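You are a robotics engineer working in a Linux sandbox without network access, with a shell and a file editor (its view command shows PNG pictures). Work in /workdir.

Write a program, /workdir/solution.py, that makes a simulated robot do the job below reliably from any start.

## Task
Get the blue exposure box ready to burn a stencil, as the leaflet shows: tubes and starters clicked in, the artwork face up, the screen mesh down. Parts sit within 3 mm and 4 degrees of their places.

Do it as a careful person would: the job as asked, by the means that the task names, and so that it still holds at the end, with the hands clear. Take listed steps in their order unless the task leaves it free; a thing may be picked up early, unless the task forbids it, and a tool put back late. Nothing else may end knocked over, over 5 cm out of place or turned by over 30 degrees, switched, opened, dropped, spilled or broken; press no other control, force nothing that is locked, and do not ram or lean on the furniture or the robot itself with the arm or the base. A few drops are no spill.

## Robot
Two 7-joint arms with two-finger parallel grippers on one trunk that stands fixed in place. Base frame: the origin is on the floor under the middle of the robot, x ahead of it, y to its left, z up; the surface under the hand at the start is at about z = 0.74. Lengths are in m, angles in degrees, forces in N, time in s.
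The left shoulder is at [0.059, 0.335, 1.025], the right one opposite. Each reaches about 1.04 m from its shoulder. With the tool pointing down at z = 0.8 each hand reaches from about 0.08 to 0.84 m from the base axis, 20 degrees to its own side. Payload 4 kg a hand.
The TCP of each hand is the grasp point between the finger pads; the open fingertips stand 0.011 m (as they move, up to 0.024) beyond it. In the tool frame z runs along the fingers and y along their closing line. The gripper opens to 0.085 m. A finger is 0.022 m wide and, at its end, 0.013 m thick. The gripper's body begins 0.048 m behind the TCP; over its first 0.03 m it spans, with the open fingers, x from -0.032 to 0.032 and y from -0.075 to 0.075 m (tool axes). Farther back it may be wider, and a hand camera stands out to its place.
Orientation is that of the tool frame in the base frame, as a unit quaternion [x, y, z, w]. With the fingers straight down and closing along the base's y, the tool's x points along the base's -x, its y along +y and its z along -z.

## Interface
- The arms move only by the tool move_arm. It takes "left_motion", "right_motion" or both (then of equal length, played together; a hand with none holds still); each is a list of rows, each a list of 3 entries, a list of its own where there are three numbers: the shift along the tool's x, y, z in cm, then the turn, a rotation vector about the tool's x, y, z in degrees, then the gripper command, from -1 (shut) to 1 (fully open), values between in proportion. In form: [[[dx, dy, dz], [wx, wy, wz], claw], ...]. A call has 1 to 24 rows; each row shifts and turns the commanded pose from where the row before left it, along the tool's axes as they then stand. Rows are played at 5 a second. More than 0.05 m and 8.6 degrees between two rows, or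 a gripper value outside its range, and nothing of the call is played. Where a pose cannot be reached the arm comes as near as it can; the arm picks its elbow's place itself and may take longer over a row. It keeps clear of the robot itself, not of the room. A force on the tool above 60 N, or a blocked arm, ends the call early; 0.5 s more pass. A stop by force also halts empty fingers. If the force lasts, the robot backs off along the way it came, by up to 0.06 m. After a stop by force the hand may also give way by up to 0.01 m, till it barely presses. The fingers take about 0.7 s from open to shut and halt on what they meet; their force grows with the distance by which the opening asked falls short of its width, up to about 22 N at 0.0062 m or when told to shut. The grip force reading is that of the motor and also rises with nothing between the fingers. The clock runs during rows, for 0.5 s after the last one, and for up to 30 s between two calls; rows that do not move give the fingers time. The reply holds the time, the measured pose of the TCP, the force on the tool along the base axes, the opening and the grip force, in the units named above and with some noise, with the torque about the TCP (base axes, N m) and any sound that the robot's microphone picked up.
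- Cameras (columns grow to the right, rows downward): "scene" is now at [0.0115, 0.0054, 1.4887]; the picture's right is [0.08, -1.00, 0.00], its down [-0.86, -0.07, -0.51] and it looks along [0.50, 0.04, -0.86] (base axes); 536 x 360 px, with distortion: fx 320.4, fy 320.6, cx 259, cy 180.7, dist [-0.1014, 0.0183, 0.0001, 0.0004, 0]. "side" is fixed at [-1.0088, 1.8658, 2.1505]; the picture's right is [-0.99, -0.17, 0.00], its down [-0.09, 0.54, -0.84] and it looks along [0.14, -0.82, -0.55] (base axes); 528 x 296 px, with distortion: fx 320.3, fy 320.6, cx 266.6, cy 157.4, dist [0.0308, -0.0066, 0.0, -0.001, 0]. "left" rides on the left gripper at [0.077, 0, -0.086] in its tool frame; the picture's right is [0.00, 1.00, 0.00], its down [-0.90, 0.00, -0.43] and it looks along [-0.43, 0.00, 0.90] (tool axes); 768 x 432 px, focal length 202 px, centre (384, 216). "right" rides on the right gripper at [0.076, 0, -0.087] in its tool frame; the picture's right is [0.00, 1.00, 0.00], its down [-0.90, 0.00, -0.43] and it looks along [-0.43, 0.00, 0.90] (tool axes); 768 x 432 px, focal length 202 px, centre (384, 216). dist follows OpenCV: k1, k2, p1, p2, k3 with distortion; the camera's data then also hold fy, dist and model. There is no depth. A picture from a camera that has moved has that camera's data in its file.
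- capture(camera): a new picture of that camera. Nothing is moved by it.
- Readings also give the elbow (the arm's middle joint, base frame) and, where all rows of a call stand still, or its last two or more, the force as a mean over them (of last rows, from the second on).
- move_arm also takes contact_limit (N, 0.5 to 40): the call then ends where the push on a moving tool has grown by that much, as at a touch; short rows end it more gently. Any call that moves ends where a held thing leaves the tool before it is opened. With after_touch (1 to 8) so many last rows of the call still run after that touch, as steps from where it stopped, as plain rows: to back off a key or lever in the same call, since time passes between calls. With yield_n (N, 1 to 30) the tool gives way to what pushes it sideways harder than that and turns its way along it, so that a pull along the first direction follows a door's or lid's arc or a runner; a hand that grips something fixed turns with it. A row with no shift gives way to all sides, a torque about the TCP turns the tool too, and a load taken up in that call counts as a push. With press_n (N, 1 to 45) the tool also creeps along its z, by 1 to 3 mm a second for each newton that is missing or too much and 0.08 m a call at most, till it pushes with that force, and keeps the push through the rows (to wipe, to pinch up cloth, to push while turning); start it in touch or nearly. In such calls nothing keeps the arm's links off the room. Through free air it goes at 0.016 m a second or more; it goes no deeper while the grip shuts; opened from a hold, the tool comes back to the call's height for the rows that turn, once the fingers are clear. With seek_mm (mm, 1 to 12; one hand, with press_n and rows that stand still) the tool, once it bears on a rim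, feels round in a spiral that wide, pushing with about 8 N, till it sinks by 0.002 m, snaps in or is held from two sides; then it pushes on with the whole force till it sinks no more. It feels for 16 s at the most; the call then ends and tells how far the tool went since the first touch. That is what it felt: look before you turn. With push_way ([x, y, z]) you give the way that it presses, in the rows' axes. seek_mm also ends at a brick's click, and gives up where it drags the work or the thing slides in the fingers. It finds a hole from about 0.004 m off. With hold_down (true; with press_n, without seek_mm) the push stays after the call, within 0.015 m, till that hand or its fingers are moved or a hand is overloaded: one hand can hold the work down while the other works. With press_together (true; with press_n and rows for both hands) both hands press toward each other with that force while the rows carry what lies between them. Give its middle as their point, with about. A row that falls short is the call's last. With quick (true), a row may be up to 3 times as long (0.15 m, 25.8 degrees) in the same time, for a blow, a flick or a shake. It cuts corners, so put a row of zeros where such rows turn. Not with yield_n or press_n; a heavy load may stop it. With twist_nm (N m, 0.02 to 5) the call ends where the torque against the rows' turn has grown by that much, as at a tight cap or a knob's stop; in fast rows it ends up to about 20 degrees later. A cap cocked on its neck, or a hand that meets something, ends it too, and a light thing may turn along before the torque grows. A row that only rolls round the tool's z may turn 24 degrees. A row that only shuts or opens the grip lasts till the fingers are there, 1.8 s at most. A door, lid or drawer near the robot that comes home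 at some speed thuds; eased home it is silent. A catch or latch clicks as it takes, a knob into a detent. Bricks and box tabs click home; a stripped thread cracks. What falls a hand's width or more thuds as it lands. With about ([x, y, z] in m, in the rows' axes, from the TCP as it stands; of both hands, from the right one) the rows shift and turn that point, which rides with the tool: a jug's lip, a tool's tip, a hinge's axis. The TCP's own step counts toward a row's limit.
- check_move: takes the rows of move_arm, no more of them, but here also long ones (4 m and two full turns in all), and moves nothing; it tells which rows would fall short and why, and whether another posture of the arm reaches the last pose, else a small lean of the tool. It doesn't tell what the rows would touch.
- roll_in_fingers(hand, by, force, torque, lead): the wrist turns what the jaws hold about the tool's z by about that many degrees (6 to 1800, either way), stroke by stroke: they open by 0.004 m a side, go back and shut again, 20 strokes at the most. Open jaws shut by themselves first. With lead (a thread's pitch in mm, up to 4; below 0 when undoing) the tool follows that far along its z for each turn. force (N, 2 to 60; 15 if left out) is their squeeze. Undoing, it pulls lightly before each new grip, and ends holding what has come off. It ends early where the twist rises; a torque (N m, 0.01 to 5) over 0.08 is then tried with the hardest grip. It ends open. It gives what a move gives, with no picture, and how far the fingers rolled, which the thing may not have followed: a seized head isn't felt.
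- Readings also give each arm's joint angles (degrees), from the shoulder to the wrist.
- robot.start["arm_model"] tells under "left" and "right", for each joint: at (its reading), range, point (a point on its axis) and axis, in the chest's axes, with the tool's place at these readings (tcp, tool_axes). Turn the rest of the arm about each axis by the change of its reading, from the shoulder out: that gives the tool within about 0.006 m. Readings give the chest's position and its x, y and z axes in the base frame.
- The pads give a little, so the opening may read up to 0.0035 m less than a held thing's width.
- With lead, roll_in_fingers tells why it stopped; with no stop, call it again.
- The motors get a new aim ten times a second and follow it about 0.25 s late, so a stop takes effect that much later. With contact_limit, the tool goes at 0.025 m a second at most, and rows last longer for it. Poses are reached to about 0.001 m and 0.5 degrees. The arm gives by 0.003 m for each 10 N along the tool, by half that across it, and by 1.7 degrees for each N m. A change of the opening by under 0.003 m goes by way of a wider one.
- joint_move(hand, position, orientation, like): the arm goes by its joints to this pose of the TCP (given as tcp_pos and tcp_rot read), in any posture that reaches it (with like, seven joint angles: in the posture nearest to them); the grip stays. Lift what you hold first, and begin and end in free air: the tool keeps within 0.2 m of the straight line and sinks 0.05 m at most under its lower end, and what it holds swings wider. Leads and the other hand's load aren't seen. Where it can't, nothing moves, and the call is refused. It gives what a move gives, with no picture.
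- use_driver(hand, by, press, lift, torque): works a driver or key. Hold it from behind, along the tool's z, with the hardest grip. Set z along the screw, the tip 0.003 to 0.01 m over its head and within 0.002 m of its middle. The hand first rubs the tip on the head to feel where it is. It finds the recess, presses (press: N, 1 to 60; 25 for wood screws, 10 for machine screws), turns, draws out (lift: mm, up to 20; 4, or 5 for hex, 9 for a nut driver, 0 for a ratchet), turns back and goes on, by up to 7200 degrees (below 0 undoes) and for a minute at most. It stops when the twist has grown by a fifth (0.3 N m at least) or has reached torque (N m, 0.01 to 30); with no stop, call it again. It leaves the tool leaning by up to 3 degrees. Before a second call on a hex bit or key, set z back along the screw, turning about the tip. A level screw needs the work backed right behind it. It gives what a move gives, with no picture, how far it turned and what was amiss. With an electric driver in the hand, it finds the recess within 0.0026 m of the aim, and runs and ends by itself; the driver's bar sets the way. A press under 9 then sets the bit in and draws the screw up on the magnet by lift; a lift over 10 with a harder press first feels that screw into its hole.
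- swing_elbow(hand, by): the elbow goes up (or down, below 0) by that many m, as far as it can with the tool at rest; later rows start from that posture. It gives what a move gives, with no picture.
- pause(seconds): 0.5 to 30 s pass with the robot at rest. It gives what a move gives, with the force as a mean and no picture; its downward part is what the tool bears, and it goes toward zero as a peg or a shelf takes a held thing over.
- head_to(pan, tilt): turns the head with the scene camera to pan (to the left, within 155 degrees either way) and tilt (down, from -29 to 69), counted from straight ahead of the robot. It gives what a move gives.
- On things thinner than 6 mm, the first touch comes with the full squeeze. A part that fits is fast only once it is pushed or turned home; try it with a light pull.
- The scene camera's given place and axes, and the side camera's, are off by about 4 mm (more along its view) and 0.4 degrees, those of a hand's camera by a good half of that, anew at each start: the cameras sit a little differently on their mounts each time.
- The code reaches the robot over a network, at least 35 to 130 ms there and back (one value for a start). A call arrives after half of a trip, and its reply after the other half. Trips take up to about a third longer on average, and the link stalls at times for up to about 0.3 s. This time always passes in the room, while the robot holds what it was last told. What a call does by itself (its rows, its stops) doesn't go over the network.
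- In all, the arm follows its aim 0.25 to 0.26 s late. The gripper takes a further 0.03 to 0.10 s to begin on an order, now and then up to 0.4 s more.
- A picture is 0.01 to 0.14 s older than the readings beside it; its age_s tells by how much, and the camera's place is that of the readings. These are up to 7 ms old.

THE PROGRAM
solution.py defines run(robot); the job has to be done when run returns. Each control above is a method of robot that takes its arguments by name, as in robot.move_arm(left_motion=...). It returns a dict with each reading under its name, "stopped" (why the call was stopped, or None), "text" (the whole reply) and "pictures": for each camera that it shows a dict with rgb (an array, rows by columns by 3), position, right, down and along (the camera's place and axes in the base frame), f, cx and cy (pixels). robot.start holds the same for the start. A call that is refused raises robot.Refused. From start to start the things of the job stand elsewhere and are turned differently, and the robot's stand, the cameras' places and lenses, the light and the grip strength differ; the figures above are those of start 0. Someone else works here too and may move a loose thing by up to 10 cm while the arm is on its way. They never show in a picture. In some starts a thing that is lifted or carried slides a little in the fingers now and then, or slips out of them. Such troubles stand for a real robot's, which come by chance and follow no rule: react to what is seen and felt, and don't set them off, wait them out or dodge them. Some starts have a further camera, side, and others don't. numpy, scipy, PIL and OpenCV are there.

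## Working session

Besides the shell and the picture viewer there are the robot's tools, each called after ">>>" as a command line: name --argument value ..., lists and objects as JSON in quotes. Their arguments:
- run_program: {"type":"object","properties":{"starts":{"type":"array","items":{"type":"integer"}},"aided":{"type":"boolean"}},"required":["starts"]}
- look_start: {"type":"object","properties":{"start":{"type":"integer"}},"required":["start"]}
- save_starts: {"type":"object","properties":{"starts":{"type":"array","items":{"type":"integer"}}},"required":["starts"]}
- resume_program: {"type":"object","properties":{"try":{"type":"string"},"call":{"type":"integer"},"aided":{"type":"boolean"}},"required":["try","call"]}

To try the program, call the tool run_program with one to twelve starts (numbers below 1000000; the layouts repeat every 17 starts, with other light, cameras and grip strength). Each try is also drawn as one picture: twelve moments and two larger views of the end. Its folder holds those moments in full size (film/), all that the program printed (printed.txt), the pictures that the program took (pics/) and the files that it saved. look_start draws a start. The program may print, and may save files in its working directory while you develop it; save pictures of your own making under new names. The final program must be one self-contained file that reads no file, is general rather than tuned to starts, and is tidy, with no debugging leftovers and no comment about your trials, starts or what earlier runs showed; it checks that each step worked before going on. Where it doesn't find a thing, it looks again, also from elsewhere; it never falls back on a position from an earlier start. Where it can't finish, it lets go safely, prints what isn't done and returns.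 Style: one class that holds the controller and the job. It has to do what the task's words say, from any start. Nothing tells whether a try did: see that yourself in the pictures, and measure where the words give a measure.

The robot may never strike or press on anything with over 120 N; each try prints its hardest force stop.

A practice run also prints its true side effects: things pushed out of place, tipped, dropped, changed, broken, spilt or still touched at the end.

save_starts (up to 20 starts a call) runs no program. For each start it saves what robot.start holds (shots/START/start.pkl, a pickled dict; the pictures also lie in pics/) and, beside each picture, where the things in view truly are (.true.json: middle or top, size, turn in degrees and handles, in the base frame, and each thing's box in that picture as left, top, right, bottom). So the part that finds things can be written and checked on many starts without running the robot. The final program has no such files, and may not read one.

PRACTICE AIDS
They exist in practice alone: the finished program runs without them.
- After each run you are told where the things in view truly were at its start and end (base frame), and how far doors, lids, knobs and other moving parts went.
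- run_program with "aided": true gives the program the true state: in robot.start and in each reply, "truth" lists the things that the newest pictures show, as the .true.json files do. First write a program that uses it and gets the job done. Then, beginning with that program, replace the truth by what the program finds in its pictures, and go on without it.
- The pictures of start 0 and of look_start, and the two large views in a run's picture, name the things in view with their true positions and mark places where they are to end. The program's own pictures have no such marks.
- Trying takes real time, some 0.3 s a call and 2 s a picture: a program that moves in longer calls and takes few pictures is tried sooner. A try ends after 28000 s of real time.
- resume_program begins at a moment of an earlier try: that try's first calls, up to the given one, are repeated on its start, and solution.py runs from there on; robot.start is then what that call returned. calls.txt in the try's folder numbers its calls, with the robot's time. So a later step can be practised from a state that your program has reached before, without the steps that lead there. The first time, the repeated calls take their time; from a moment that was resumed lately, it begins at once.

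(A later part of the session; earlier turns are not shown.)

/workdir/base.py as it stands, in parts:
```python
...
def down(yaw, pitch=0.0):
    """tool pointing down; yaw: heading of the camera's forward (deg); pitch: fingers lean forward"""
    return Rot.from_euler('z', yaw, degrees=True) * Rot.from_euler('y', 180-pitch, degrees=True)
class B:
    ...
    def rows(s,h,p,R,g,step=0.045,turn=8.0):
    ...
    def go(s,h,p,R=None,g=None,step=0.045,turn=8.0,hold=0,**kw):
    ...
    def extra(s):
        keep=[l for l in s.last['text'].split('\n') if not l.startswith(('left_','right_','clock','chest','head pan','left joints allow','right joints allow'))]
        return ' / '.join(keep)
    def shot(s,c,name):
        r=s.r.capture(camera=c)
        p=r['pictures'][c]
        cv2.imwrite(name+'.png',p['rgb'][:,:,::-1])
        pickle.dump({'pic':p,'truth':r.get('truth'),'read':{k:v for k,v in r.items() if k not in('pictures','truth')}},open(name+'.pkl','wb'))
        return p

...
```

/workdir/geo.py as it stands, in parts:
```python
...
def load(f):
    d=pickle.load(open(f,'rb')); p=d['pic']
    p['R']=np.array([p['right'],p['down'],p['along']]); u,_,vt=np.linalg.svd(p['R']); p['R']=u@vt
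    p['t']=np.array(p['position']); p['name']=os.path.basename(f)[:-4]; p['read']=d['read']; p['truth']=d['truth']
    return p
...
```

View /workdir/v/a.png

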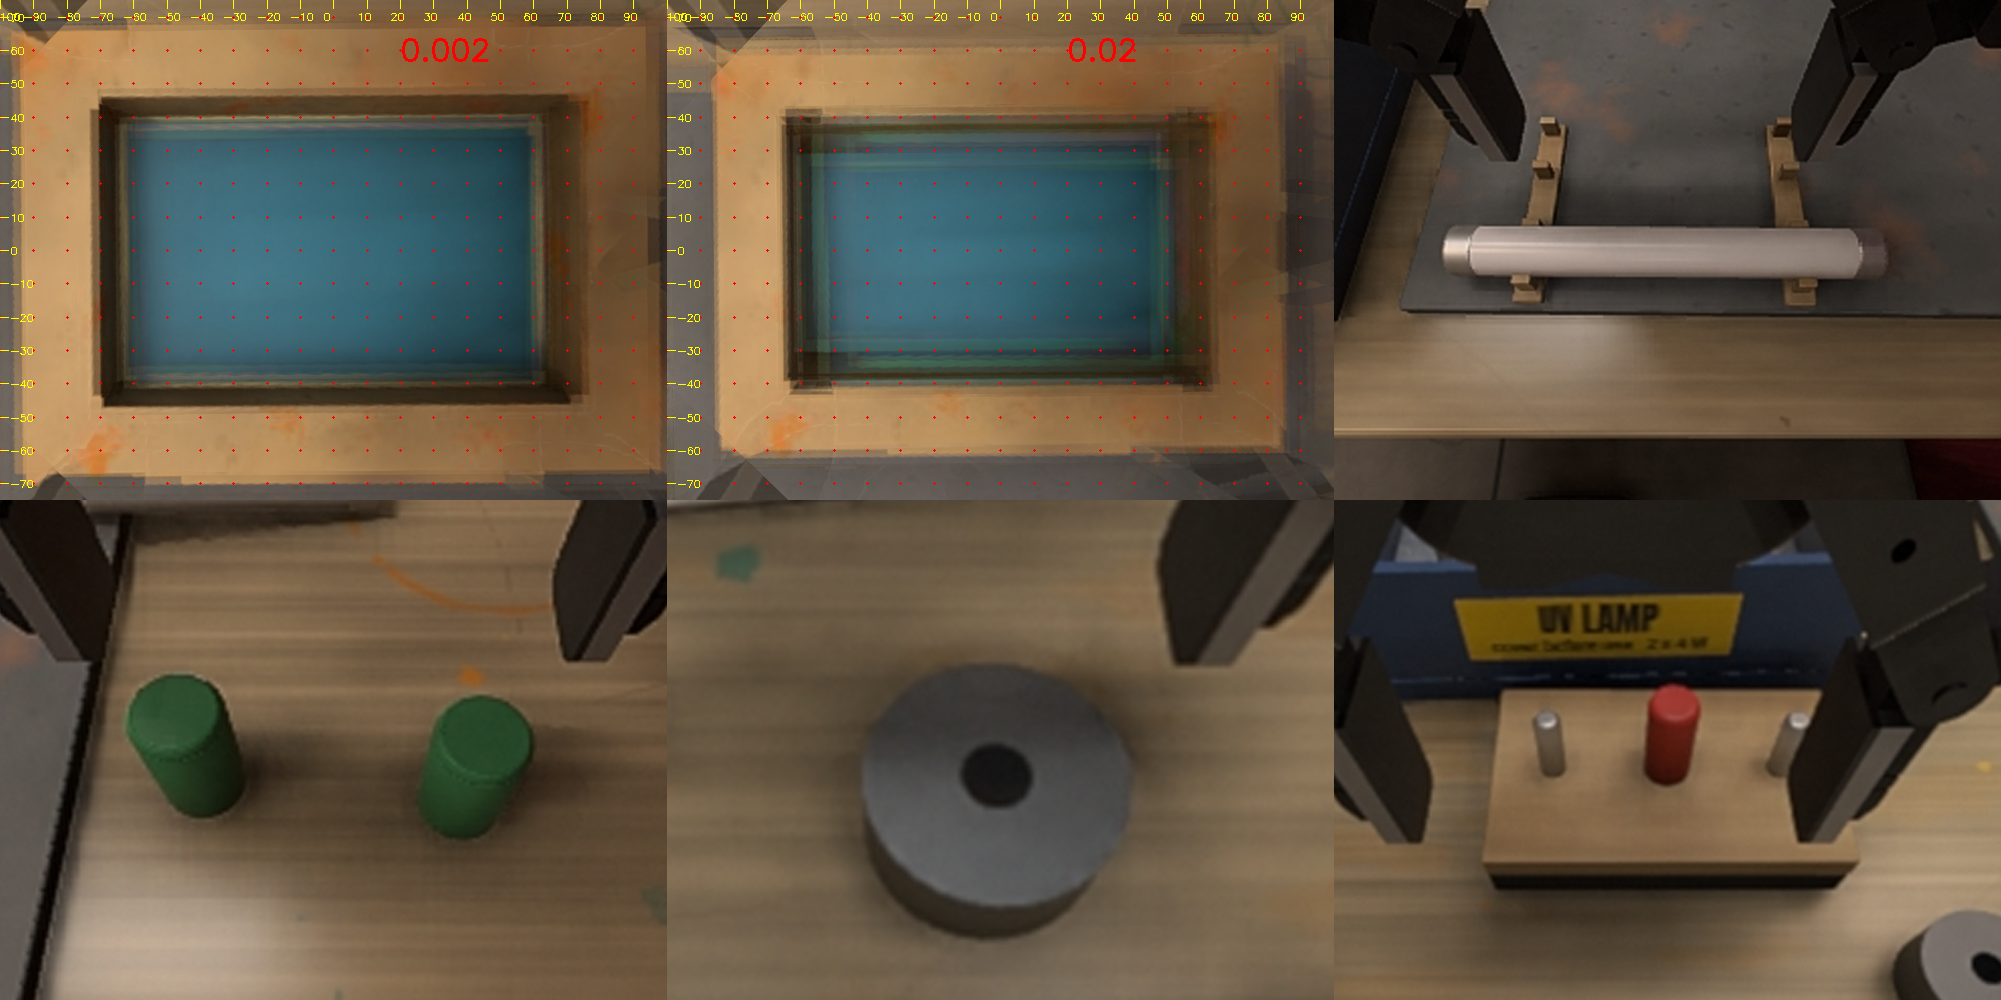

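```bash
cd /workdir
cat > fitlib.py <<'EOF'
import numpy as np, cv2
from types import SimpleNamespace
from scipy.spatial.transform import Rotation
MM=0.001
def pose(place=(0,0,0), yaw=0.0, turn=None):
    T=np.eye(4)
    T[:3,:3]=Rotation.from_euler('z',yaw,degrees=True).as_matrix() if turn is None else turn
    T[:3,3]=place
    return T
def carry(T,P): return np.asarray(P,float)@T[:3,:3].T+T[:3,3]
def nudge(T,x):
    """T turned about its own origin by x[:3] and shifted by x[3:] (outer axes)"""
    return pose(T[:3,3]+x[3:6],turn=Rotation.from_rotvec(x[:3]).as_matrix()@T[:3,:3])
def loop(corners,z):
    return [((*a,z),(*b,z)) for a,b in zip(corners,corners[1:]+corners[:1])]
def oblong(x0,x1,y0,y1): return [(x0,y0),(x1,y0),(x1,y1),(x0,y1)]
def prism(corners,z0,z1):
    return loop(corners,z0)+loop(corners,z1)+[((*c,z0),(*c,z1)) for c in corners]
def block_edges(b): return prism(oblong(*b[:4]),*b[4:])
def mirrored(b):
    x0,x1,y0,y1,z0,z1=b
    return [b,(-x1,-x0,y0,y1,z0,z1)]
def walls(X,Y,x,y,z0,z1):
    return [(x,X,-Y,Y,z0,z1),(-X,-x,-Y,Y,z0,z1),(-X,X,y,Y,z0,z1),(-X,X,-Y,-y,z0,z1)]
def build(lines=(),blocks=(),drums=(),circles=(),step=3.0):
    P,D=[],[]
    for a,b in lines:
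        a,b=np.array(a,float),np.array(b,float); L=np.linalg.norm(b-a); n=int(L/step+0.013)
        for s in (np.arange(n)+0.5)/max(n,1):
            P.append(a+(b-a)*s); D.append((b-a)/L)
    circles=list(circles)
    for x,y,bore,r,z0,z1 in drums:
        circles+=[(x,y,r,z0),(x,y,r,z1)]+([(x,y,bore,z0),(x,y,bore,z1)] if bore else [])
    for x,y,r,z in circles:
        n=max(16,int(2*np.pi*r/step+0.013))
        for a in np.arange(n)*2*np.pi/n:
            P.append((x+r*np.cos(a),y+r*np.sin(a),z)); D.append((-np.sin(a),np.cos(a),0))
    return SimpleNamespace(points=np.array(P)*MM,ways=np.array(D),blocks=np.array(blocks,float).reshape(-1,6)*MM,drums=np.array(drums,float).reshape(-1,6)*MM,step=step*MM)
def samples(shape,eye):
    P,D=[shape.points],[shape.ways]
    for x,y,_,r,z0,z1 in shape.drums:
        d=np.hypot(eye[0]-x,eye[1]-y)
        a=np.arctan2(eye[1]-y,eye[0]-x)+np.array([-1,1])*np.arccos(min(1,r/max(d,1e-6)))
        n=int((z1-z0)/shape.step+0.013)
        for b in a:
            z=z0+(z1-z0)*(np.arange(n)+0.5)/max(n,1)
            P.append(np.c_[np.full(n,x+r*np.cos(b)),np.full(n,y+r*np.sin(b)),z]); D.append(np.tile([0,0,1.0],(n,1)))
    return np.vstack(P),np.vstack(D)
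def hidden(shape,P,eye,skin=0.15*MM):
    d=eye-P; d=np.where(np.abs(d)<1e-9,1e-9,d)
    out=np.zeros(len(P),bool)
    if len(shape.blocks):
        a=(shape.blocks[:,None,0::2]+skin-P)/d; b=(shape.blocks[:,None,1::2]-skin-P)/d
        near=np.minimum(a,b).max(2); far=np.maximum(a,b).min(2)
        out|=((near<far)&(far>0)&(near<1)).any(0)
    for x,y,bore,r,z0,z1 in shape.drums:
        a=(z0+skin-P[:,2])/d[:,2]; b=(z1-skin-P[:,2])/d[:,2]
        t0=np.clip(np.minimum(a,b),0,1); t1=np.clip(np.maximum(a,b),0,1)
        o=P[:,:2]-(x,y); e=d[:,:2]
        tm=np.clip(-(o*e).sum(1)/(e*e).sum(1),t0,t1)
        rad=[np.linalg.norm(o+e*t[:,None],axis=1) for t in (t0,t1,tm)]
        out|=(t1>t0)&(rad[2]<r-skin)&(np.maximum(rad[0],rad[1])>bore+skin)
    return out
def pixel(view,X):
    c=(np.asarray(X)-view.T[:3,3])@view.T[:3,:3]
    return c[...,:2]/np.maximum(c[...,2:],1e-3)*view.f+view.centre
def pick(img,uv):
    uv=np.asarray(uv,np.float32)
    return cv2.remap(img,uv[...,0],uv[...,1],cv2.INTER_LINEAR,borderMode=cv2.BORDER_REPLICATE)
def make_view(p,free=None):
    R=np.array([p['right'],p['down'],p['along']]).T
    R=Rotation.from_matrix(R).as_matrix()
    rgb=cv2.GaussianBlur(p['rgb'].astype(np.float32),(0,0),0.6)
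    if free is None:
        free=np.ones(rgb.shape[:2],np.uint8)
    gx=cv2.Scharr(rgb,cv2.CV_32F,1,0)/32; gy=cv2.Scharr(rgb,cv2.CV_32F,0,1)/32
    return SimpleNamespace(T=pose(p['position'],turn=R),f=p['f'],centre=np.array([p['cx'],p['cy']]),rgb=rgb,gx=gx,gy=gy,free=free,raw=p['rgb'])
def match(view,shape,T,reach,others=()):
    eye=carry(np.linalg.inv(T),view.T[:3,3])
    P,D=samples(shape,eye)
    X=carry(T,P); uv=pixel(view,X)
    h,w=view.free.shape
    ok=(uv[:,0]>3)&(uv[:,0]<w-4)&(uv[:,1]>3)&(uv[:,1]<h-4)
    ok[ok]=view.free[uv[ok,1].astype(int),uv[ok,0].astype(int)]>0
    ok[ok]=~hidden(shape,P[ok],eye)
    for other,To in others:
        inv=np.linalg.inv(To)
        ok[ok]=~hidden(other,carry(inv,X[ok]),carry(inv,view.T[:3,3]))
    idx=np.flatnonzero(ok)
    if not len(idx): return None
    P,uv=P[idx],uv[idx]
    t=pixel(view,carry(T,P+D[idx]*1e-4))-uv
    t/=np.linalg.norm(t,axis=1,keepdims=True)+1e-12
    n=np.c_[t[:,1],-t[:,0]]
    s=np.arange(-reach-0.5,reach+0.51,0.5)
    q=uv[:,None]+n[:,None]*s[:,None]
    gx,gy=pick(view.gx,q),pick(view.gy,q)
    across=np.linalg.norm(gx*n[:,None,:1]+gy*n[:,None,1:],axis=2)
    along=np.linalg.norm(gx*t[:,None,:1]+gy*t[:,None,1:],axis=2)
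    m=across[:,1:-1]
    peak=(m>=across[:,:-2])&(m>across[:,2:])&(m>2*along[:,1:-1])
    merit=peak*m/(m+8)*np.exp(-0.5*(s[1:-1]/reach)**2*2)
    k=merit.argmax(1); i=np.arange(len(k))
    a,b,c=across[i,k],across[i,k+1],across[i,k+2]
    off=s[k+1]+0.25*np.clip((a-c)/np.minimum(a-2*b+c,-1e-6),-1,1)
    sure=peak[i,k]*b**2/(b**2+16)
    return SimpleNamespace(idx=idx,P=P,n=n,at=uv+n*off[:,None],off=off,sure=sure)
EOF
cat > meas.py <<'EOF'
from fitlib import *
import geo, glob, pickle, sys
from scipy.optimize import least_squares
def gmask(raw):
    m=np.ones(raw.shape[:2],np.uint8)
    for sx in (1,-1):
        poly=np.array([(0,335),(60,335),(75,330),(62,275),(66,236),(100,236),(160,290),(215,296),(330,432),(0,432)],float)
        poly[:,0]=384+sx*poly[:,0]
        cv2.fillPoly(m,[poly.astype(np.int32)],0)
    return m
def V(f):
    p=geo.load(f); v=make_view(p,gmask(p['rgb'])); v.name=p['name']; v.T0=v.T.copy(); v.read=p['read']; return v
def cam(v,x): v.T=v.T0@nudge(np.eye(4),x)
def box(p):
    hold=[];
    for y in (p['y1'],p['y2']):
        for b in [(p['ex0'],p['ex1'],y-p['ew'],y+p['ew'],p['floor'],p['ez']),(p['bx0'],p['ex0'],y-p['ew'],y+p['ew'],p['floor'],p['bz']),
                  (p['jx0'],p['jx1'],y+p['jy0'],y+p['jy1'],p['bz'],p['jz']),(p['jx0'],p['jx1'],y-p['jy1'],y-p['jy0'],p['bz'],p['jz'])]:
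            hold+=mirrored(b)
    L=prism(oblong(-110,110,-85,85),0,62)+loop(oblong(-p['ix'],p['ix'],-p['iy'],p['iy']),62)+loop(oblong(-p['ix'],p['ix'],-p['iy'],p['iy']),p['floor'])
    for b in hold: L+=block_edges(b)
    return build(L,walls(110,85,p['ix'],p['iy'],0,62)+hold+[(-110,110,-85,85,0,p['floor'])],[(s*p['sx'],p['sy'],p['bore'],p['sr'],p['floor'],p['sz']) for s in (1,-1)],step=2.0)
BOX=dict(y1=4,y2=48,ex0=70,ex1=82,ew=12,floor=14,ez=40,bx0=52,bz=22,jx0=56,jx1=63,jy0=9,jy1=12,jz=34,ix=104,iy=79,sx=45,sy=-47,bore=11.4,sr=15.5,sz=23)
def cross(X,Y,x,y): return [(X,-Y),(X,Y),(x,Y),(x,y),(-x,y),(-x,Y),(-X,Y),(-X,-Y),(-x,-Y),(-x,-y),(x,-y),(x,-Y)]
def deck(p):
    bl=mirrored((p['cx0'],p['cx1'],-p['cy'],p['cy'],p['top'],31))
    for s in (1,-1): bl+=mirrored((p['sx0'],p['sx1'],*sorted((s*p['sy0'],s*p['sy1'])),p['top'],p['sz']))
    L=prism(oblong(-110,110,-85,85),p['under'],p['top'])+loop(cross(p['rx'],p['ry'],p['nx'],p['ny']),p['top'])+loop(cross(p['wx'],p['wy'],p['nx'],p['ny']),p['ledge'])
    for b in bl: L+=block_edges(b)
    return build(L,bl+walls(110,85,p['rx'],p['ny'],p['under'],p['top'])+[b for s in (1,-1) for b in mirrored((p['nx'],110,*sorted((s*p['ry'],s*85)),p['under'],p['top']))],step=2.0)
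DECK=dict(top=11,under=5,cx0=92,cx1=104,cy=40,sx0=52,sx1=84,sy0=67,sy1=77,sz=21,rx=56,ry=29,nx=16,ny=46,wx=50,wy=23,ledge=5)
def screen(p):
    L=prism(oblong(-90,90,-65,65),0,20)+loop(oblong(-p['ix'],p['ix'],-p['iy'],p['iy']),20)+loop(oblong(-p['mx'],p['mx'],-p['my'],p['my']),p['mz'])
    return build(L,walls(90,65,p['ix'],p['iy'],0,20),step=2.0)
SCREEN=dict(ix=68,iy=43,mx=64,my=39,mz=1)
def pad(p):
    b=(-66.5,66.5,-41.5,41.5,p['foam'],p['top']); f=(-p['fx'],p['fx'],-p['fy'],p['fy'],0,p['foam'])
    return build(block_edges(b)+loop(oblong(*f[:4]),0),[b,f],[(0,0,0,p['kr'],p['top'],55)]+[(s*p['px'],0,0,p['pr'],p['top'],p['pz']) for s in (1,-1)],step=2.0)
PAD=dict(foam=15,top=25,fx=66.5,fy=41.5,kr=8,px=42,pr=4,pz=48)
def weight(p): return build(drums=[(0,0,p['bore'],p['r'],0,20)],step=1.5)
WEIGHT=dict(bore=5.3,r=21)
def starter(p): return build(drums=[(0,0,0,p['r'],0,36)],step=1.5)
STARTER=dict(r=10.5)
def tube(p): return build(drums=[(0,0,0,p['r'],-p['g'],p['g']),(0,0,0,p['c'],p['g'],68),(0,0,0,p['c'],-68,-p['g'])],step=1.5)
TUBE=dict(r=8,c=7.5,g=59)
def art(p):
    b=(-55,55,-28,28,0,6)
    return build(block_edges(b),[b],circles=[(s*p['x'],0,r,6) for s in (1,-1) for r in (p['r'],p['ri'])],step=2.0)
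ART=dict(x=25,r=21.5,ri=18)
def solve(views,fn,par,T,he,free_he=False,free_pose=(2,3,4),reaches=(4,3,2,2,1.5,1.5),fix=()):
    keys=[k for k in par if k not in fix]; par=dict(par)
    for it,reach in enumerate(reaches):
        sh=fn(par)
        for v in views: cam(v,he)
        ms=[match(v,sh,T,reach) for v in views]
        fp=list(free_pose)
        def un(x):
            q=dict(par); q.update({k:par[k]+d for k,d in zip(keys,x)})
            d=np.zeros(6); d[fp]=x[len(keys):len(keys)+len(fp)]*1e-3
            return q,nudge(T,d),he+(x[-6:]*1e-3 if free_he else 0)
        def res(x):
            q,T2,h=un(x); s=fn(q); r=[]
            for v,m in zip(views,ms):
                if m is None: continue
                cam(v,h); P=samples(s,carry(np.linalg.inv(T2),v.T[:3,3]))[0]
                r.append(((pixel(v,carry(T2,P[m.idx]))-m.at)*m.n).sum(1))
            return np.concatenate(r)
        n=len(keys)+len(fp)+6*free_he; x=np.zeros(n); r0=res(x)
        J=np.stack([(res(np.eye(n)[i]*1e-4)-r0)/1e-4 for i in range(n)],1)
        su=np.concatenate([m.sure for m in ms if m is not None])
        for k in range(8):
            r=r0+J@x; w=su/(1+(r/(reach*0.3))**2)**2
            pr=np.full(n,0.02); pr[:len(keys)]=0.5 if it>0 else 1e3
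            H=(J.T*w)@J+np.diag(pr); x=-np.linalg.solve(H,(J.T*w)@r0)
        par,T,he=un(x)
    for v in views: cam(v,he)
    print(fn.__name__,'n',len(r),'inl %.2f'%np.mean(su*(abs(r)<0.7)),'mad %.2f'%np.median(abs(r[su>0.5])),'pose',T[:3,3].round(4),Rotation.from_matrix(T[:3,:3]).as_euler('ZYX',degrees=True).round(2),'he',np.degrees(he[:3]).round(2),(he[3:]*1e3).round(2))
    print('   ',{k:round(float(v),1) for k,v in par.items()})
    return par,T,he
def draw(v,sh,T,S=3,others=()):
    m=match(v,sh,T,1.5,others); uv=pixel(v,carry(T,m.P))
    im=cv2.resize(v.raw[:,:,::-1],None,fx=S,fy=S,interpolation=cv2.INTER_CUBIC)
    for p,o,s in zip(uv,m.off,m.sure):
        cv2.circle(im,tuple(((p+0.5)*S-0.5).round().astype(int)),1,(0,255,0) if s>0.5 and abs(o)<0.7 else (0,0,255),-1)
    lo=np.maximum((uv.min(0)-8)*S,0).astype(int); hi=((uv.max(0)+8)*S).astype(int)
    return im[lo[1]:hi[1],lo[0]:hi[0]][::-1,::-1]
def sheet(ims,name,cols=2,W=950):
    ims=[cv2.resize(i,None,fx=min(W/i.shape[1],W*0.7/i.shape[0]),fy=min(W/i.shape[1],W*0.7/i.shape[0]),interpolation=cv2.INTER_AREA) for i in ims]
    H=max(i.shape[0] for i in ims)
    ims=[np.pad(i,((0,H-i.shape[0]),(0,W-i.shape[1]),(0,0))) for i in ims]
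    while len(ims)%cols: ims.append(ims[0]*0)
    cv2.imwrite(name,np.vstack([np.hstack(ims[i:i+cols]) for i in range(0,len(ims),cols)]))
if __name__=='__main__':
    d='runs/004_start0/'; G=lambda n:[V(f) for f in sorted(glob.glob(d+n+'*.pkl'))]
    ims=[]
    vs=G('box'); p,Tb,hl=solve(vs,box,BOX,pose([0.469,0.058,0.74],92),np.array([0,0,0,-0.0005,0.0035,0]),True); ims.append(draw(vs[0],box(p),Tb))
    vs=G('rbox'); _,_,hr=solve(vs,box,p,Tb,np.array([0,0,0,-0.0025,0,0]),True,fix=list(p),reaches=(6,5,4,3,2,1.5,1.5))
    vs=G('deck'); p,T,_=solve(vs,deck,DECK,pose([0.65,0.48,0.758],-120),hl); ims.append(draw(vs[-1],deck(p),T))
    vs=G('screen'); p,T,_=solve(vs,screen,SCREEN,pose([0.656,-0.209,0.758],-91),hr);ims.append(draw(vs[0],screen(p),T))
    vs=G('pad'); p,T,_=solve(vs,pad,PAD,pose([0.613,0.085,0.74],90),hl); ims.append(draw(vs[1],pad(p),T))
    vs=G('wt'); p,T,_=solve(vs,weight,WEIGHT,pose([0.693,0.186,0.74],0),hl,free_pose=(3,4))
    vs=G('starter'); p,T,_=solve(vs,starter,STARTER,pose([0.467,-0.432,0.74],0),hr,free_pose=(3,4))
    vs=G('tube'); p,T,_=solve(vs,tube,TUBE,pose([0.406,-0.166,0.76],-91)@pose(turn=Rotation.from_euler('y',90,degrees=True).as_matrix()),hr,free_pose=(2,3,4,5));ims.append(draw(vs[-1],tube(p),T))
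    vs=G('art'); p,T,_=solve(vs,art,ART,pose([0.462,0.41,0.758],-90),hl);ims.append(draw(vs[0],art(p),T))
    pickle.dump({'left':hl,'right':hr},open('he0.pkl','wb'))
    sheet(ims,'v/a.png',2,900)
EOF
time python3 meas.py
```

```text
box n 17275 inl 0.77 mad 0.25 pose [0.4685 0.0578 0.74  ] [91.52  0.    0.  ] he [ 0.14 -0.01  0.06] [-0.52  4.42 -1.42]
    {'y1': 3.9, 'y2': 46.0, 'ex0': 69.2, 'ex1': 79.9, 'ew': 11.4, 'floor': 15.0, 'ez': 43.5, 'bx0': 52.4, 'bz': 24.9, 'jx0': 57.5, 'jx1': 63.1, 'jy0': 8.6, 'jy1': 11.4, 'jz': 34.1, 'ix': 104.2, 'iy': 79.1, 'sx': 45.2, 'sy': -46.4, 'bore': 11.2, 'sr': 14.7, 'sz': 22.5}
box n 5118 inl 0.22 mad 0.60 pose [0.4685 0.0581 0.74  ] [91.17  0.    0.  ] he [-0.33  0.05  0.28] [-2.54 -0.41  0.87]
    {'y1': 3.9, 'y2': 46.0, 'ex0': 69.2, 'ex1': 79.9, 'ew': 11.4, 'floor': 15.0, 'ez': 43.5, 'bx0': 52.4, 'bz': 24.9, 'jx0': 57.5, 'jx1': 63.1, 'jy0': 8.6, 'jy1': 11.4, 'jz': 34.1, 'ix': 104.2, 'iy': 79.1, 'sx': 45.2, 'sy': -46.4, 'bore': 11.2, 'sr': 14.7, 'sz': 22.5}
deck n 7370 inl 0.79 mad 0.27 pose [0.6495 0.4801 0.758 ] [-119.91    0.      0.  ] he [ 0.14 -0.01  0.06] [-0.52  4.42 -1.42]
    {'top': 13.1, 'under': 5.0, 'cx0': 91.8, 'cx1': 104.7, 'cy': 39.6, 'sx0': 50.7, 'sx1': 85.2, 'sy0': 66.8, 'sy1': 78.2, 'sz': 22.0, 'rx': 55.7, 'ry': 28.7, 'nx': 16.0, 'ny': 46.0, 'wx': 50.2, 'wy': 23.0, 'ledge': 6.2}
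screen n 3952 inl 0.40 mad 0.34 pose [ 0.6542 -0.2097  0.758 ] [-90.9   0.    0. ] he [-0.33  0.05  0.28] [-2.54 -0.41  0.87]
    {'ix': 66.3, 'iy': 42.4, 'mx': 63.8, 'my': 38.3, 'mz': 2.2}
pad n 1208 inl 0.72 mad 0.25 pose [0.6122 0.0856 0.74  ] [89.77  0.    0.  ] he [ 0.14 -0.01  0.06] [-0.52  4.42 -1.42]
    {'foam': 12.9, 'top': 22.1, 'fx': 65.7, 'fy': 41.0, 'kr': 8.6, 'px': 42.4, 'pr': 3.9, 'pz': 47.1}
weight n 531 inl 0.75 mad 0.27 pose [0.6929 0.1857 0.74  ] [0. 0. 0.] he [ 0.14 -0.01  0.06] [-0.52  4.42 -1.42]
    {'bore': 5.5, 'r': 21.0}
starter n 324 inl 0.55 mad 0.29 pose [ 0.4666 -0.4315  0.74  ] [0. 0. 0.] he [-0.33  0.05  0.28] [-2.54 -0.41  0.87]
    {'r': 9.9}
tube n 826 inl 0.73 mad 0.20 pose [ 0.4062 -0.1634  0.7595] [-90.97  90.     0.  ] he [-0.33  0.05  0.28] [-2.54 -0.41  0.87]
    {'r': 7.4, 'c': 7.4, 'g': 59.8}
art n 1806 inl 0.92 mad 0.18 pose [0.4615 0.4102 0.758 ] [-89.98   0.     0.  ] he [ 0.14 -0.01  0.06] [-0.52  4.42 -1.42]
    {'x': 25.3, 'r': 22.0, 'ri': 18.4}<sys>:0: UserWarning: Gimbal lock detected. Setting third angle to zero since it is not possible to uniquely determine all angles.

real	0m16.315s
user	0m17.237s
sys	0m0.564s
```

View /workdir/v/a.png

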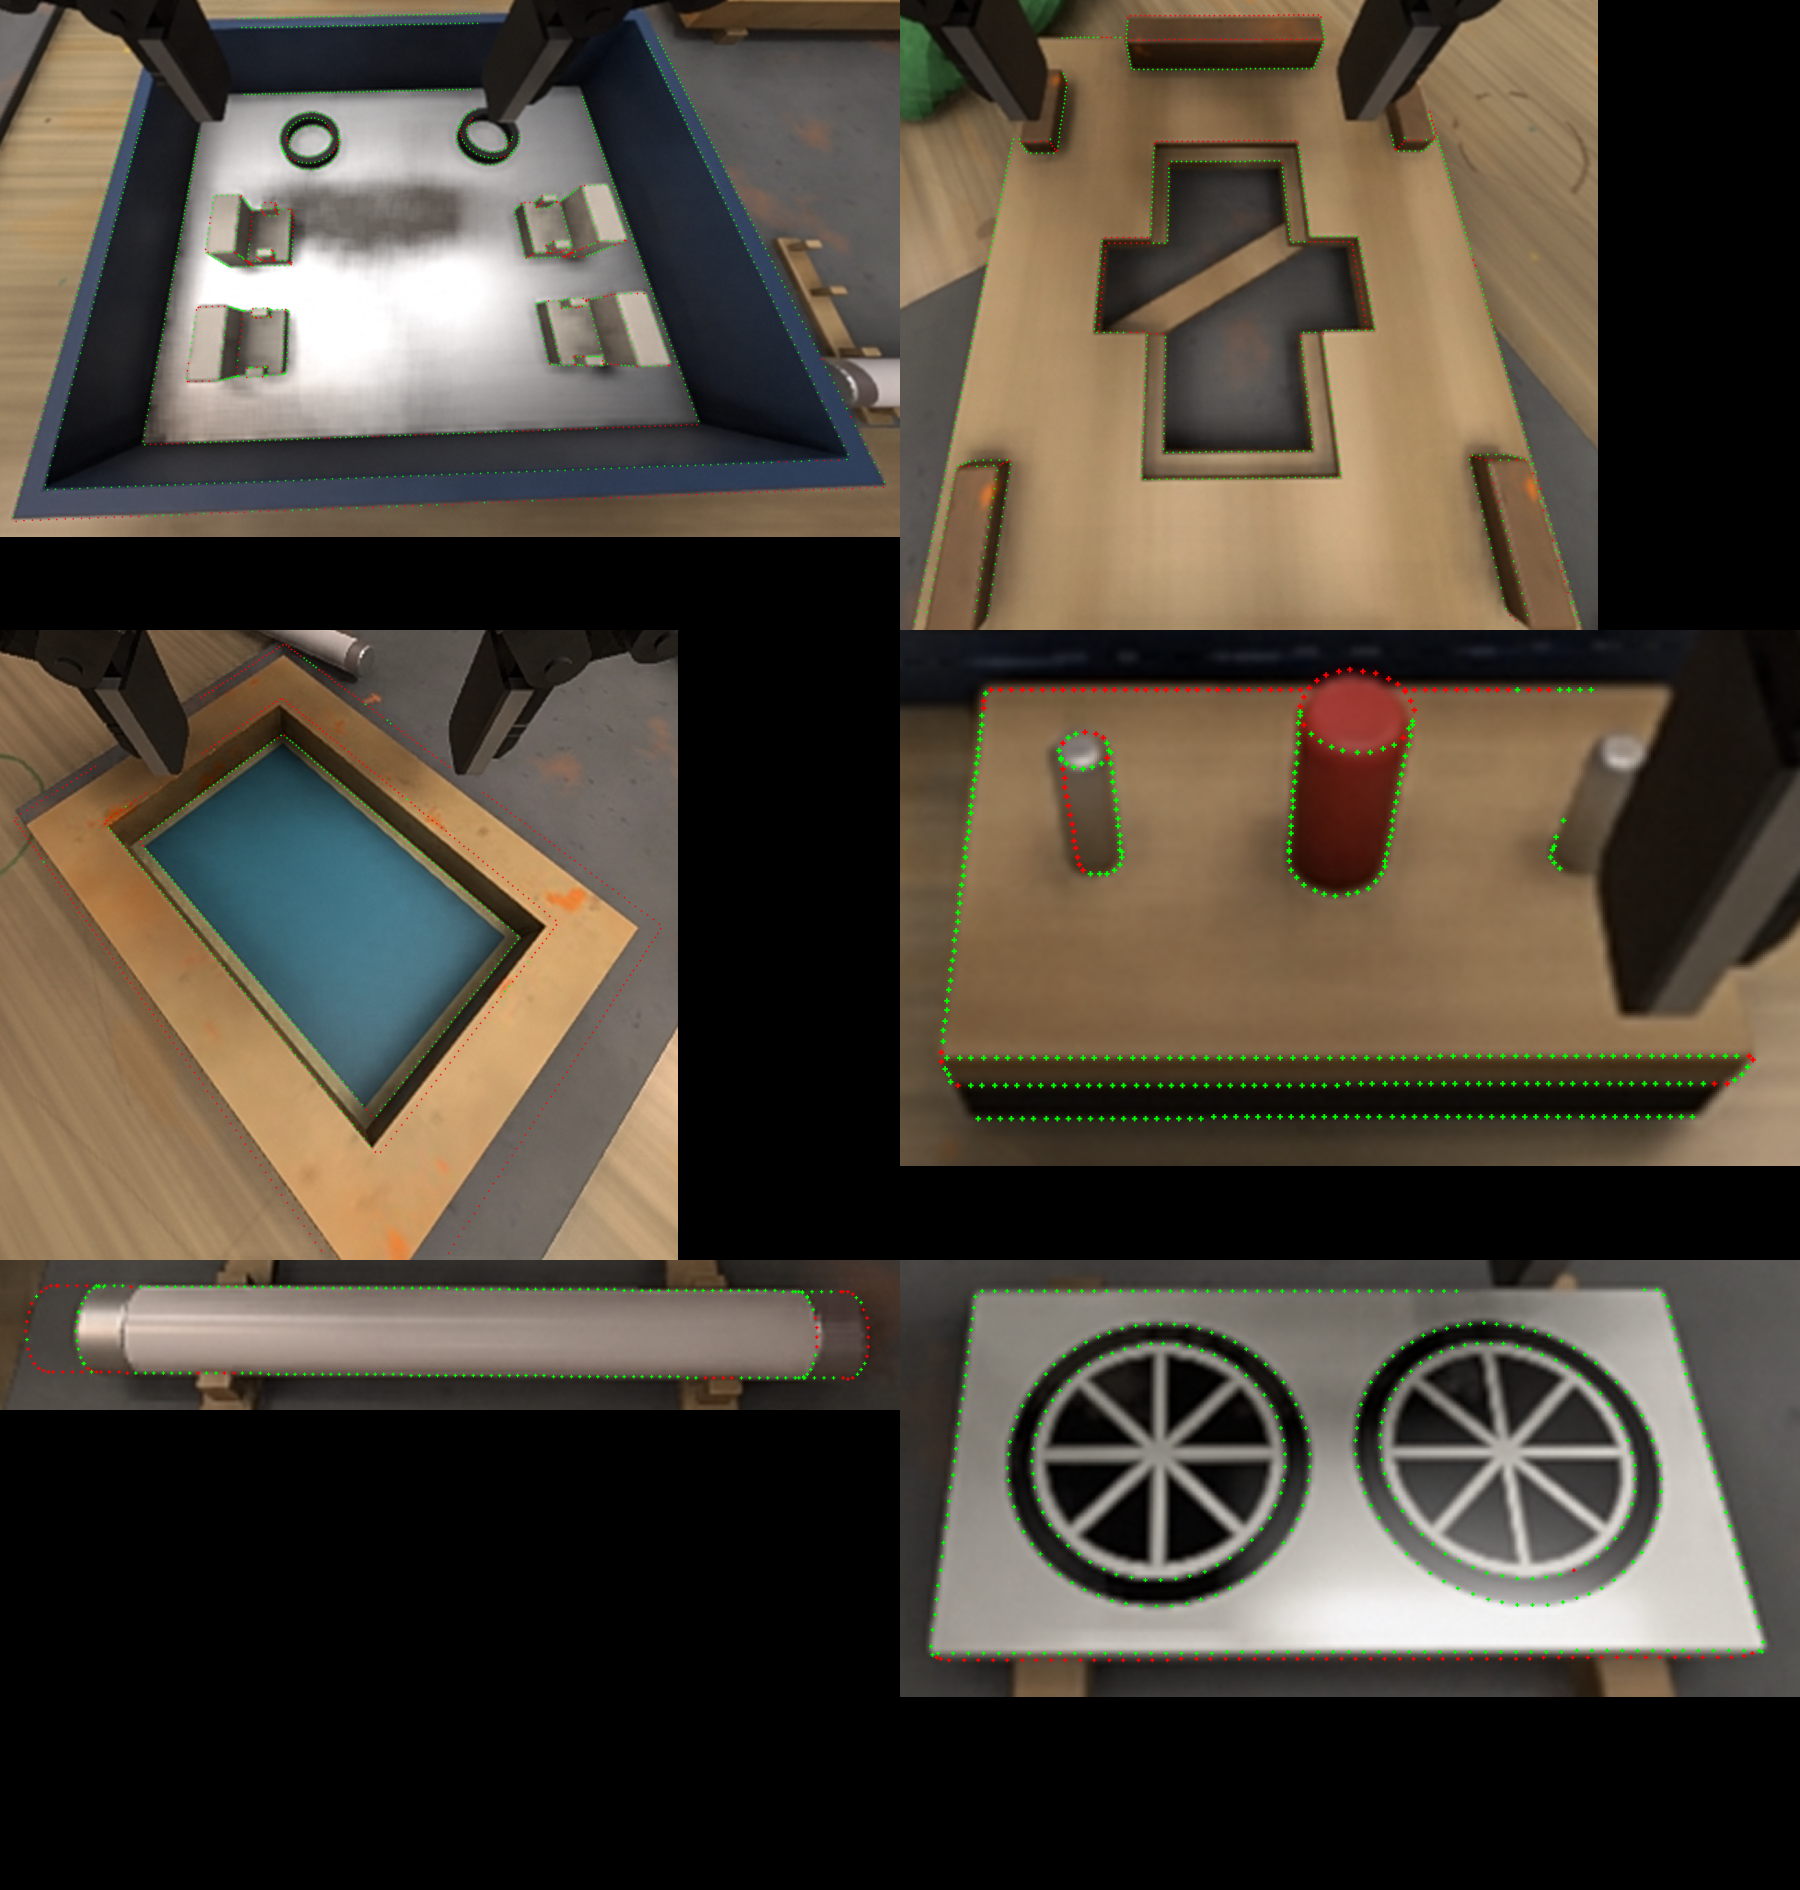

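```bash
cd /workdir; cat > m2.py <<'EOF'
from meas import *
import warnings; warnings.simplefilter('ignore')
d='runs/004_start0/'; G=lambda n:[V(f) for f in sorted(glob.glob(d+n+'*.pkl'))]
BOX.update({'y1': 3.9, 'y2': 46.0, 'ex0': 69.2, 'ex1': 79.9, 'ew': 11.4, 'floor': 15.0, 'ez': 43.5, 'bx0': 52.4, 'bz': 24.9, 'jx0': 57.5, 'jx1': 63.1, 'jy0': 8.6, 'jy1': 11.4, 'jz': 34.1, 'ix': 104.2, 'iy': 79.1, 'sx': 45.2, 'sy': -46.4, 'bore': 11.2, 'sr': 14.7, 'sz': 22.5})
Tb=pose([0.4685,0.0578,0.74],91.52)
vs=G('box'); p,Tb,hl=solve(vs,box,BOX,Tb,np.array([0.0024,0,0.001,-0.0005,0.0044,-0.0014]),True,reaches=(2,2,1.5,1.5,1.5))
vs=G('rbox')
_,_,hr=solve(vs,box,p,Tb,np.array([0,0,0,-0.0025,0.001,-0.006]),True,fix=list(p),reaches=(6,5,4,3,2,1.5,1.5))
vs=G('screen'); p,T,_=solve(vs,screen,SCREEN,pose([0.656,-0.209,0.758],-91),hr)
vs=G('starter'); p,T,_=solve(vs,starter,STARTER,pose([0.467,-0.432,0.74],0),hr,free_pose=(3,4))
vs=G('tube'); p,T,_=solve(vs,tube,TUBE,pose([0.406,-0.166,0.76],-91)@pose(turn=Rotation.from_euler('y',90,degrees=True).as_matrix()),hr,free_pose=(2,3,4,5))
pickle.dump({'left':hl,'right':hr},open('he0.pkl','wb'))
# gripper pictures over the starts
ims=[]
for i in (0,1,2):
  for h in('left','right'):
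    im=cv2.imread(f'shots/{i}/pics/000_{h}.png')[225:,134:634]
    ims.append((255*(im/255.)**0.55).astype(np.uint8))
cv2.imwrite('v/a.png',np.vstack([np.hstack(ims[i:i+3]) for i in (0,3)]))
import json
for i in range(17):
  s=pickle.load(open(f'shots/{i}/start.pkl','rb'))
  o=''
  for h in('left','right'):
    p=s['pictures'][h]; R=Rotation.from_quat(s[h+'_tcp_rot']); o+=' %s f %.1f %s %s'%(h,p['f'],(R.inv().apply(p['position']-s[h+'_tcp_pos'])*1000).round(1),R.inv().apply(p['along']).round(3))
  print(i,o, 'side' in s['pictures'])
EOF
python3 m2.py
```

```text
box n 17275 inl 0.77 mad 0.25 pose [0.4685 0.0578 0.74  ] [91.52  0.    0.  ] he [ 0.14 -0.01  0.06] [-0.52  4.42 -1.42]
    {'y1': 3.9, 'y2': 46.0, 'ex0': 69.2, 'ex1': 79.9, 'ew': 11.4, 'floor': 15.0, 'ez': 43.5, 'bx0': 52.4, 'bz': 24.9, 'jx0': 57.5, 'jx1': 63.1, 'jy0': 8.6, 'jy1': 11.4, 'jz': 34.1, 'ix': 104.2, 'iy': 79.1, 'sx': 45.2, 'sy': -46.4, 'bore': 11.2, 'sr': 14.7, 'sz': 22.5}
box n 5199 inl 0.79 mad 0.22 pose [0.4689 0.0567 0.74  ] [92.69  0.    0.  ] he [-0.16  0.68 -1.17] [-3.6   0.91 -7.65]
    {'y1': 3.9, 'y2': 46.0, 'ex0': 69.2, 'ex1': 79.9, 'ew': 11.4, 'floor': 15.0, 'ez': 43.5, 'bx0': 52.4, 'bz': 24.9, 'jx0': 57.5, 'jx1': 63.1, 'jy0': 8.6, 'jy1': 11.4, 'jz': 34.1, 'ix': 104.2, 'iy': 79.1, 'sx': 45.2, 'sy': -46.4, 'bore': 11.2, 'sr': 14.7, 'sz': 22.5}
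screen n 4039 inl 0.93 mad 0.19 pose [ 0.656  -0.2098  0.758 ] [-89.38   0.     0.  ] he [-0.16  0.68 -1.17] [-3.6   0.91 -7.65]
    {'ix': 68.1, 'iy': 43.1, 'mx': 64.0, 'my': 38.9, 'mz': 0.5}
starter n 334 inl 0.50 mad 0.40 pose [ 0.4681 -0.4326  0.74  ] [0. 0. 0.] he [-0.16  0.68 -1.17] [-3.6   0.91 -7.65]
    {'r': 10.2}
tube n 782 inl 0.83 mad 0.17 pose [ 0.4062 -0.1673  0.7603] [-89.39  90.     0.  ] he [-0.16  0.68 -1.17] [-3.6   0.91 -7.65]
    {'r': 7.9, 'c': 7.5, 'g': 59.6}
0  left f 201.7 [ 77.1   0.4 -86.4] [-0.43  -0.     0.903] right f 201.7 [ 75.7  -1.1 -86.5] [-0.43   0.     0.903] True
1  left f 201.7 [ 75.5   0.9 -86.7] [-0.431  0.001  0.903] right f 201.7 [ 76.6  -0.8 -86.8] [-0.43   0.002  0.903] True
2  left f 201.7 [ 75.6   0.3 -86.8] [-0.43   0.001  0.903] right f 201.7 [ 76.9   0.1 -86.1] [-0.43   0.001  0.903] True
3  left f 201.7 [ 76.6  -0.4 -86.7] [-0.431  0.001  0.902] right f 201.7 [ 74.5  -0.6 -86.5] [-0.432  0.002  0.902] True
4  left f 201.7 [ 76.1   0.  -87.3] [-0.428 -0.001  0.904] right f 201.7 [ 74.7  -0.8 -86.3] [-0.428 -0.002  0.904] True
5  left f 201.7 [ 75.4   0.3 -86.9] [-0.431  0.     0.902] right f 201.7 [ 76.6   0.1 -86.1] [-0.431  0.001  0.902] True
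6  left f 201.7 [ 75.3  -0.7 -86.7] [-0.431  0.001  0.902] right f 201.7 [ 75.2   1.1 -86.2] [-0.432  0.001  0.902] True
7  left f 201.7 [ 76.1  -0.3 -86.7] [-0.43  -0.     0.903] right f 201.7 [ 74.4   0.  -86.5] [-0.43  -0.     0.903] True
8  left f 201.7 [ 75.6  -0.5 -87. ] [-0.43   0.001  0.903] right f 201.7 [ 74.9   0.7 -86.3] [-0.43   0.     0.903] True
9  left f 201.7 [ 76.5  -0.3 -87. ] [-0.432 -0.001  0.902] right f 201.7 [ 74.5  -0.4 -86.5] [-0.432 -0.001  0.902] True
10  left f 201.7 [ 76.2   0.4 -86.8] [-0.43   0.     0.903] right f 201.7 [ 75.8  -1.  -86.6] [-0.429  0.     0.903] True
11  left f 201.7 [ 76.   -0.3 -86.9] [-0.43  -0.     0.903] right f 201.7 [ 74.4  -0.4 -86.5] [-0.429 -0.     0.903] True
12  left f 201.7 [ 75.5   0.4 -86.9] [-0.431 -0.     0.902] right f 201.7 [ 76.5   0.  -86.6] [-0.43  -0.001  0.903] True
13  left f 201.7 [ 75.4  -0.2 -87. ] [-0.432  0.001  0.902] right f 201.7 [ 75.5   1.  -86.3] [-0.431  0.001  0.902] True
14  left f 201.7 [ 76.2  -0.2 -86.8] [-0.431 -0.001  0.902] right f 201.7 [ 74.6  -0.4 -86.4] [-0.431  0.001  0.902] True
15  left f 201.7 [ 76.2  -0.2 -86.7] [-0.429  0.     0.903] right f 201.7 [ 74.6  -0.6 -86.4] [-0.43   0.001  0.903] True
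16  left f 201.7 [ 76.3   0.2 -87. ] [-0.43  -0.001  0.903] right f 201.7 [ 75.8  -1.  -86.3] [-0.431 -0.001  0.902] True
```

View /workdir/v/a.png

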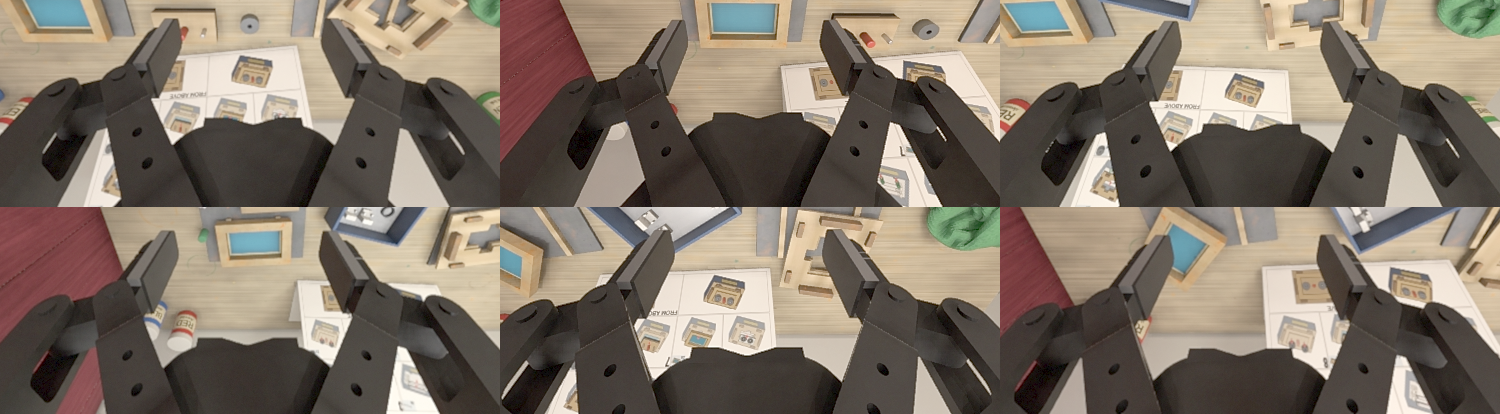

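```bash
cd /workdir
cat >> base.py <<'EOF'
    def fine(s,h,p,R,n=4,tol=0.0003):
        p=np.array(p,float); o=[]
        for i in range(n):
            q,Q=s.pose(h); e=p-q; o.append((e*1000).round(1).tolist())
            if np.linalg.norm(e)<tol: break
            c,C=s.cmd[h]
            s.last=s.r.move_arm(**{h+'_motion':s.rows(h,c+e,R*Q.inv()*C,s.grip[h])})
            s.cmd[h]=(c+e,R*Q.inv()*C)
        print('  fine',o,((p-s.pose(h)[0])*1000).round(1))
    def rel(s,h,d,g=None,**kw):
        c,C=s.cmd[h]
        if g is not None: s.grip[h]=g
        hold=kw.pop('hold',0); step=kw.pop('step',0.045)
        s.last=s.r.move_arm(**{h+'_motion':s.rows(h,c+np.array(d),C,s.grip[h],step)+[[[0,0,0],[0,0,0],float(s.grip[h])]]*hold},**kw)
        q,Q=s.pose(h)
        s.cmd[h]=(q,Q) if s.last['stopped'] or 'press_n' in kw else (c+np.array(d),C)
        print('rel',d,kw,'->',q,'F',s.last[h+'_contact_force'],'T',s.last[h+'_torque'],'gap',s.last[h+'_finger_gap'],s.last[h+'_grasp_force'],s.last['stopped'],'t',s.last['clock'],s.extra())
def G(mm): return mm/85*2-1
def tip(g): return 0.011+0.05715*(np.sqrt(1-(g/114.3-0.0924)**2)-0.7593)
EOF
cat > body.py <<'EOF'
def run(robot):
    b=B(robot)
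    b.go('left',[0.45,0.4,1.05])
    h='right'
    R=down(-90)
    b.go(h,[0.46,-0.26,0.9],R)
    b.go(h,[0.33,-0.30,0.80],R)
    b.go(h,[0.46,-0.28,0.80],R)
    b.go(h,[0.46,0.04,0.95],down(-90,0))
    for g in (85,70,56,42,30,21,16,8,0):
        b.rel(h,[0,0,0],G(g),hold=2); b.shot(h,f'gap{g}')
    b.go(h,[0.46,-0.28,0.90],R)
    b.go(h,[0.46,-0.28,0.785],R)
    for g in (0,21,42,56,70,85):
        b.rel(h,[0,0,0],G(g),hold=2)
        b.rel(h,[0,0,-0.03],contact_limit=2,step=0.002)
        b.rel(h,[0,0,0],hold=3)
        b.rel(h,[0,0,0.012])
    # tube
    b.go(h,[0.4062,-0.166,0.85],down(-91),G(40))
    z=0.760-0.006+tip(16)
    b.go(h,[0.4062,-0.166,z+0.02]); b.fine(h,[0.4062,-0.166,z+0.02],down(-91)); b.shot(h,'tube_above')
    b.rel(h,[0,0,-0.02]); b.fine(h,[0.4062,-0.166,z],down(-91))
    b.rel(h,[0,0,0],-1)
    b.shot(h,'tube_grip')
    b.rel(h,[0,0,0.08]); b.shot(h,'tube_held')
    Rb=Rot.from_euler('z',91.52,degrees=True); c=np.array([0.4685,0.0578,0.74])
    p=c+Rb.apply([0,0.046,0.052])+[0,0,z-0.76]
    b.go(h,p+[0,0,0.05],down(91.52-180)); b.shot(h,'tube_over')
    b.go(h,p); b.fine(h,p,down(91.52-180)); b.shot(h,'tube_near')
    b.rel(h,[0,0,-0.03],contact_limit=3,step=0.002)
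    b.rel(h,[0,0,0],hold=3)
    for i in range(8):
        b.rel(h,[0,0,-0.001],hold=2)
    b.shot(h,'tube_in')
    b.rel(h,[0,0,0.008],hold=2)
    b.rel(h,[0,0,0.002],hold=2)
    b.rel(h,[0,0,-0.002],hold=2)
    b.rel(h,[0,0,0],G(26))
    b.rel(h,[0,0,0.06]); b.shot(h,'tube_after')
EOF
cat base.py body.py > solution.py
```

```text
(no output)
```

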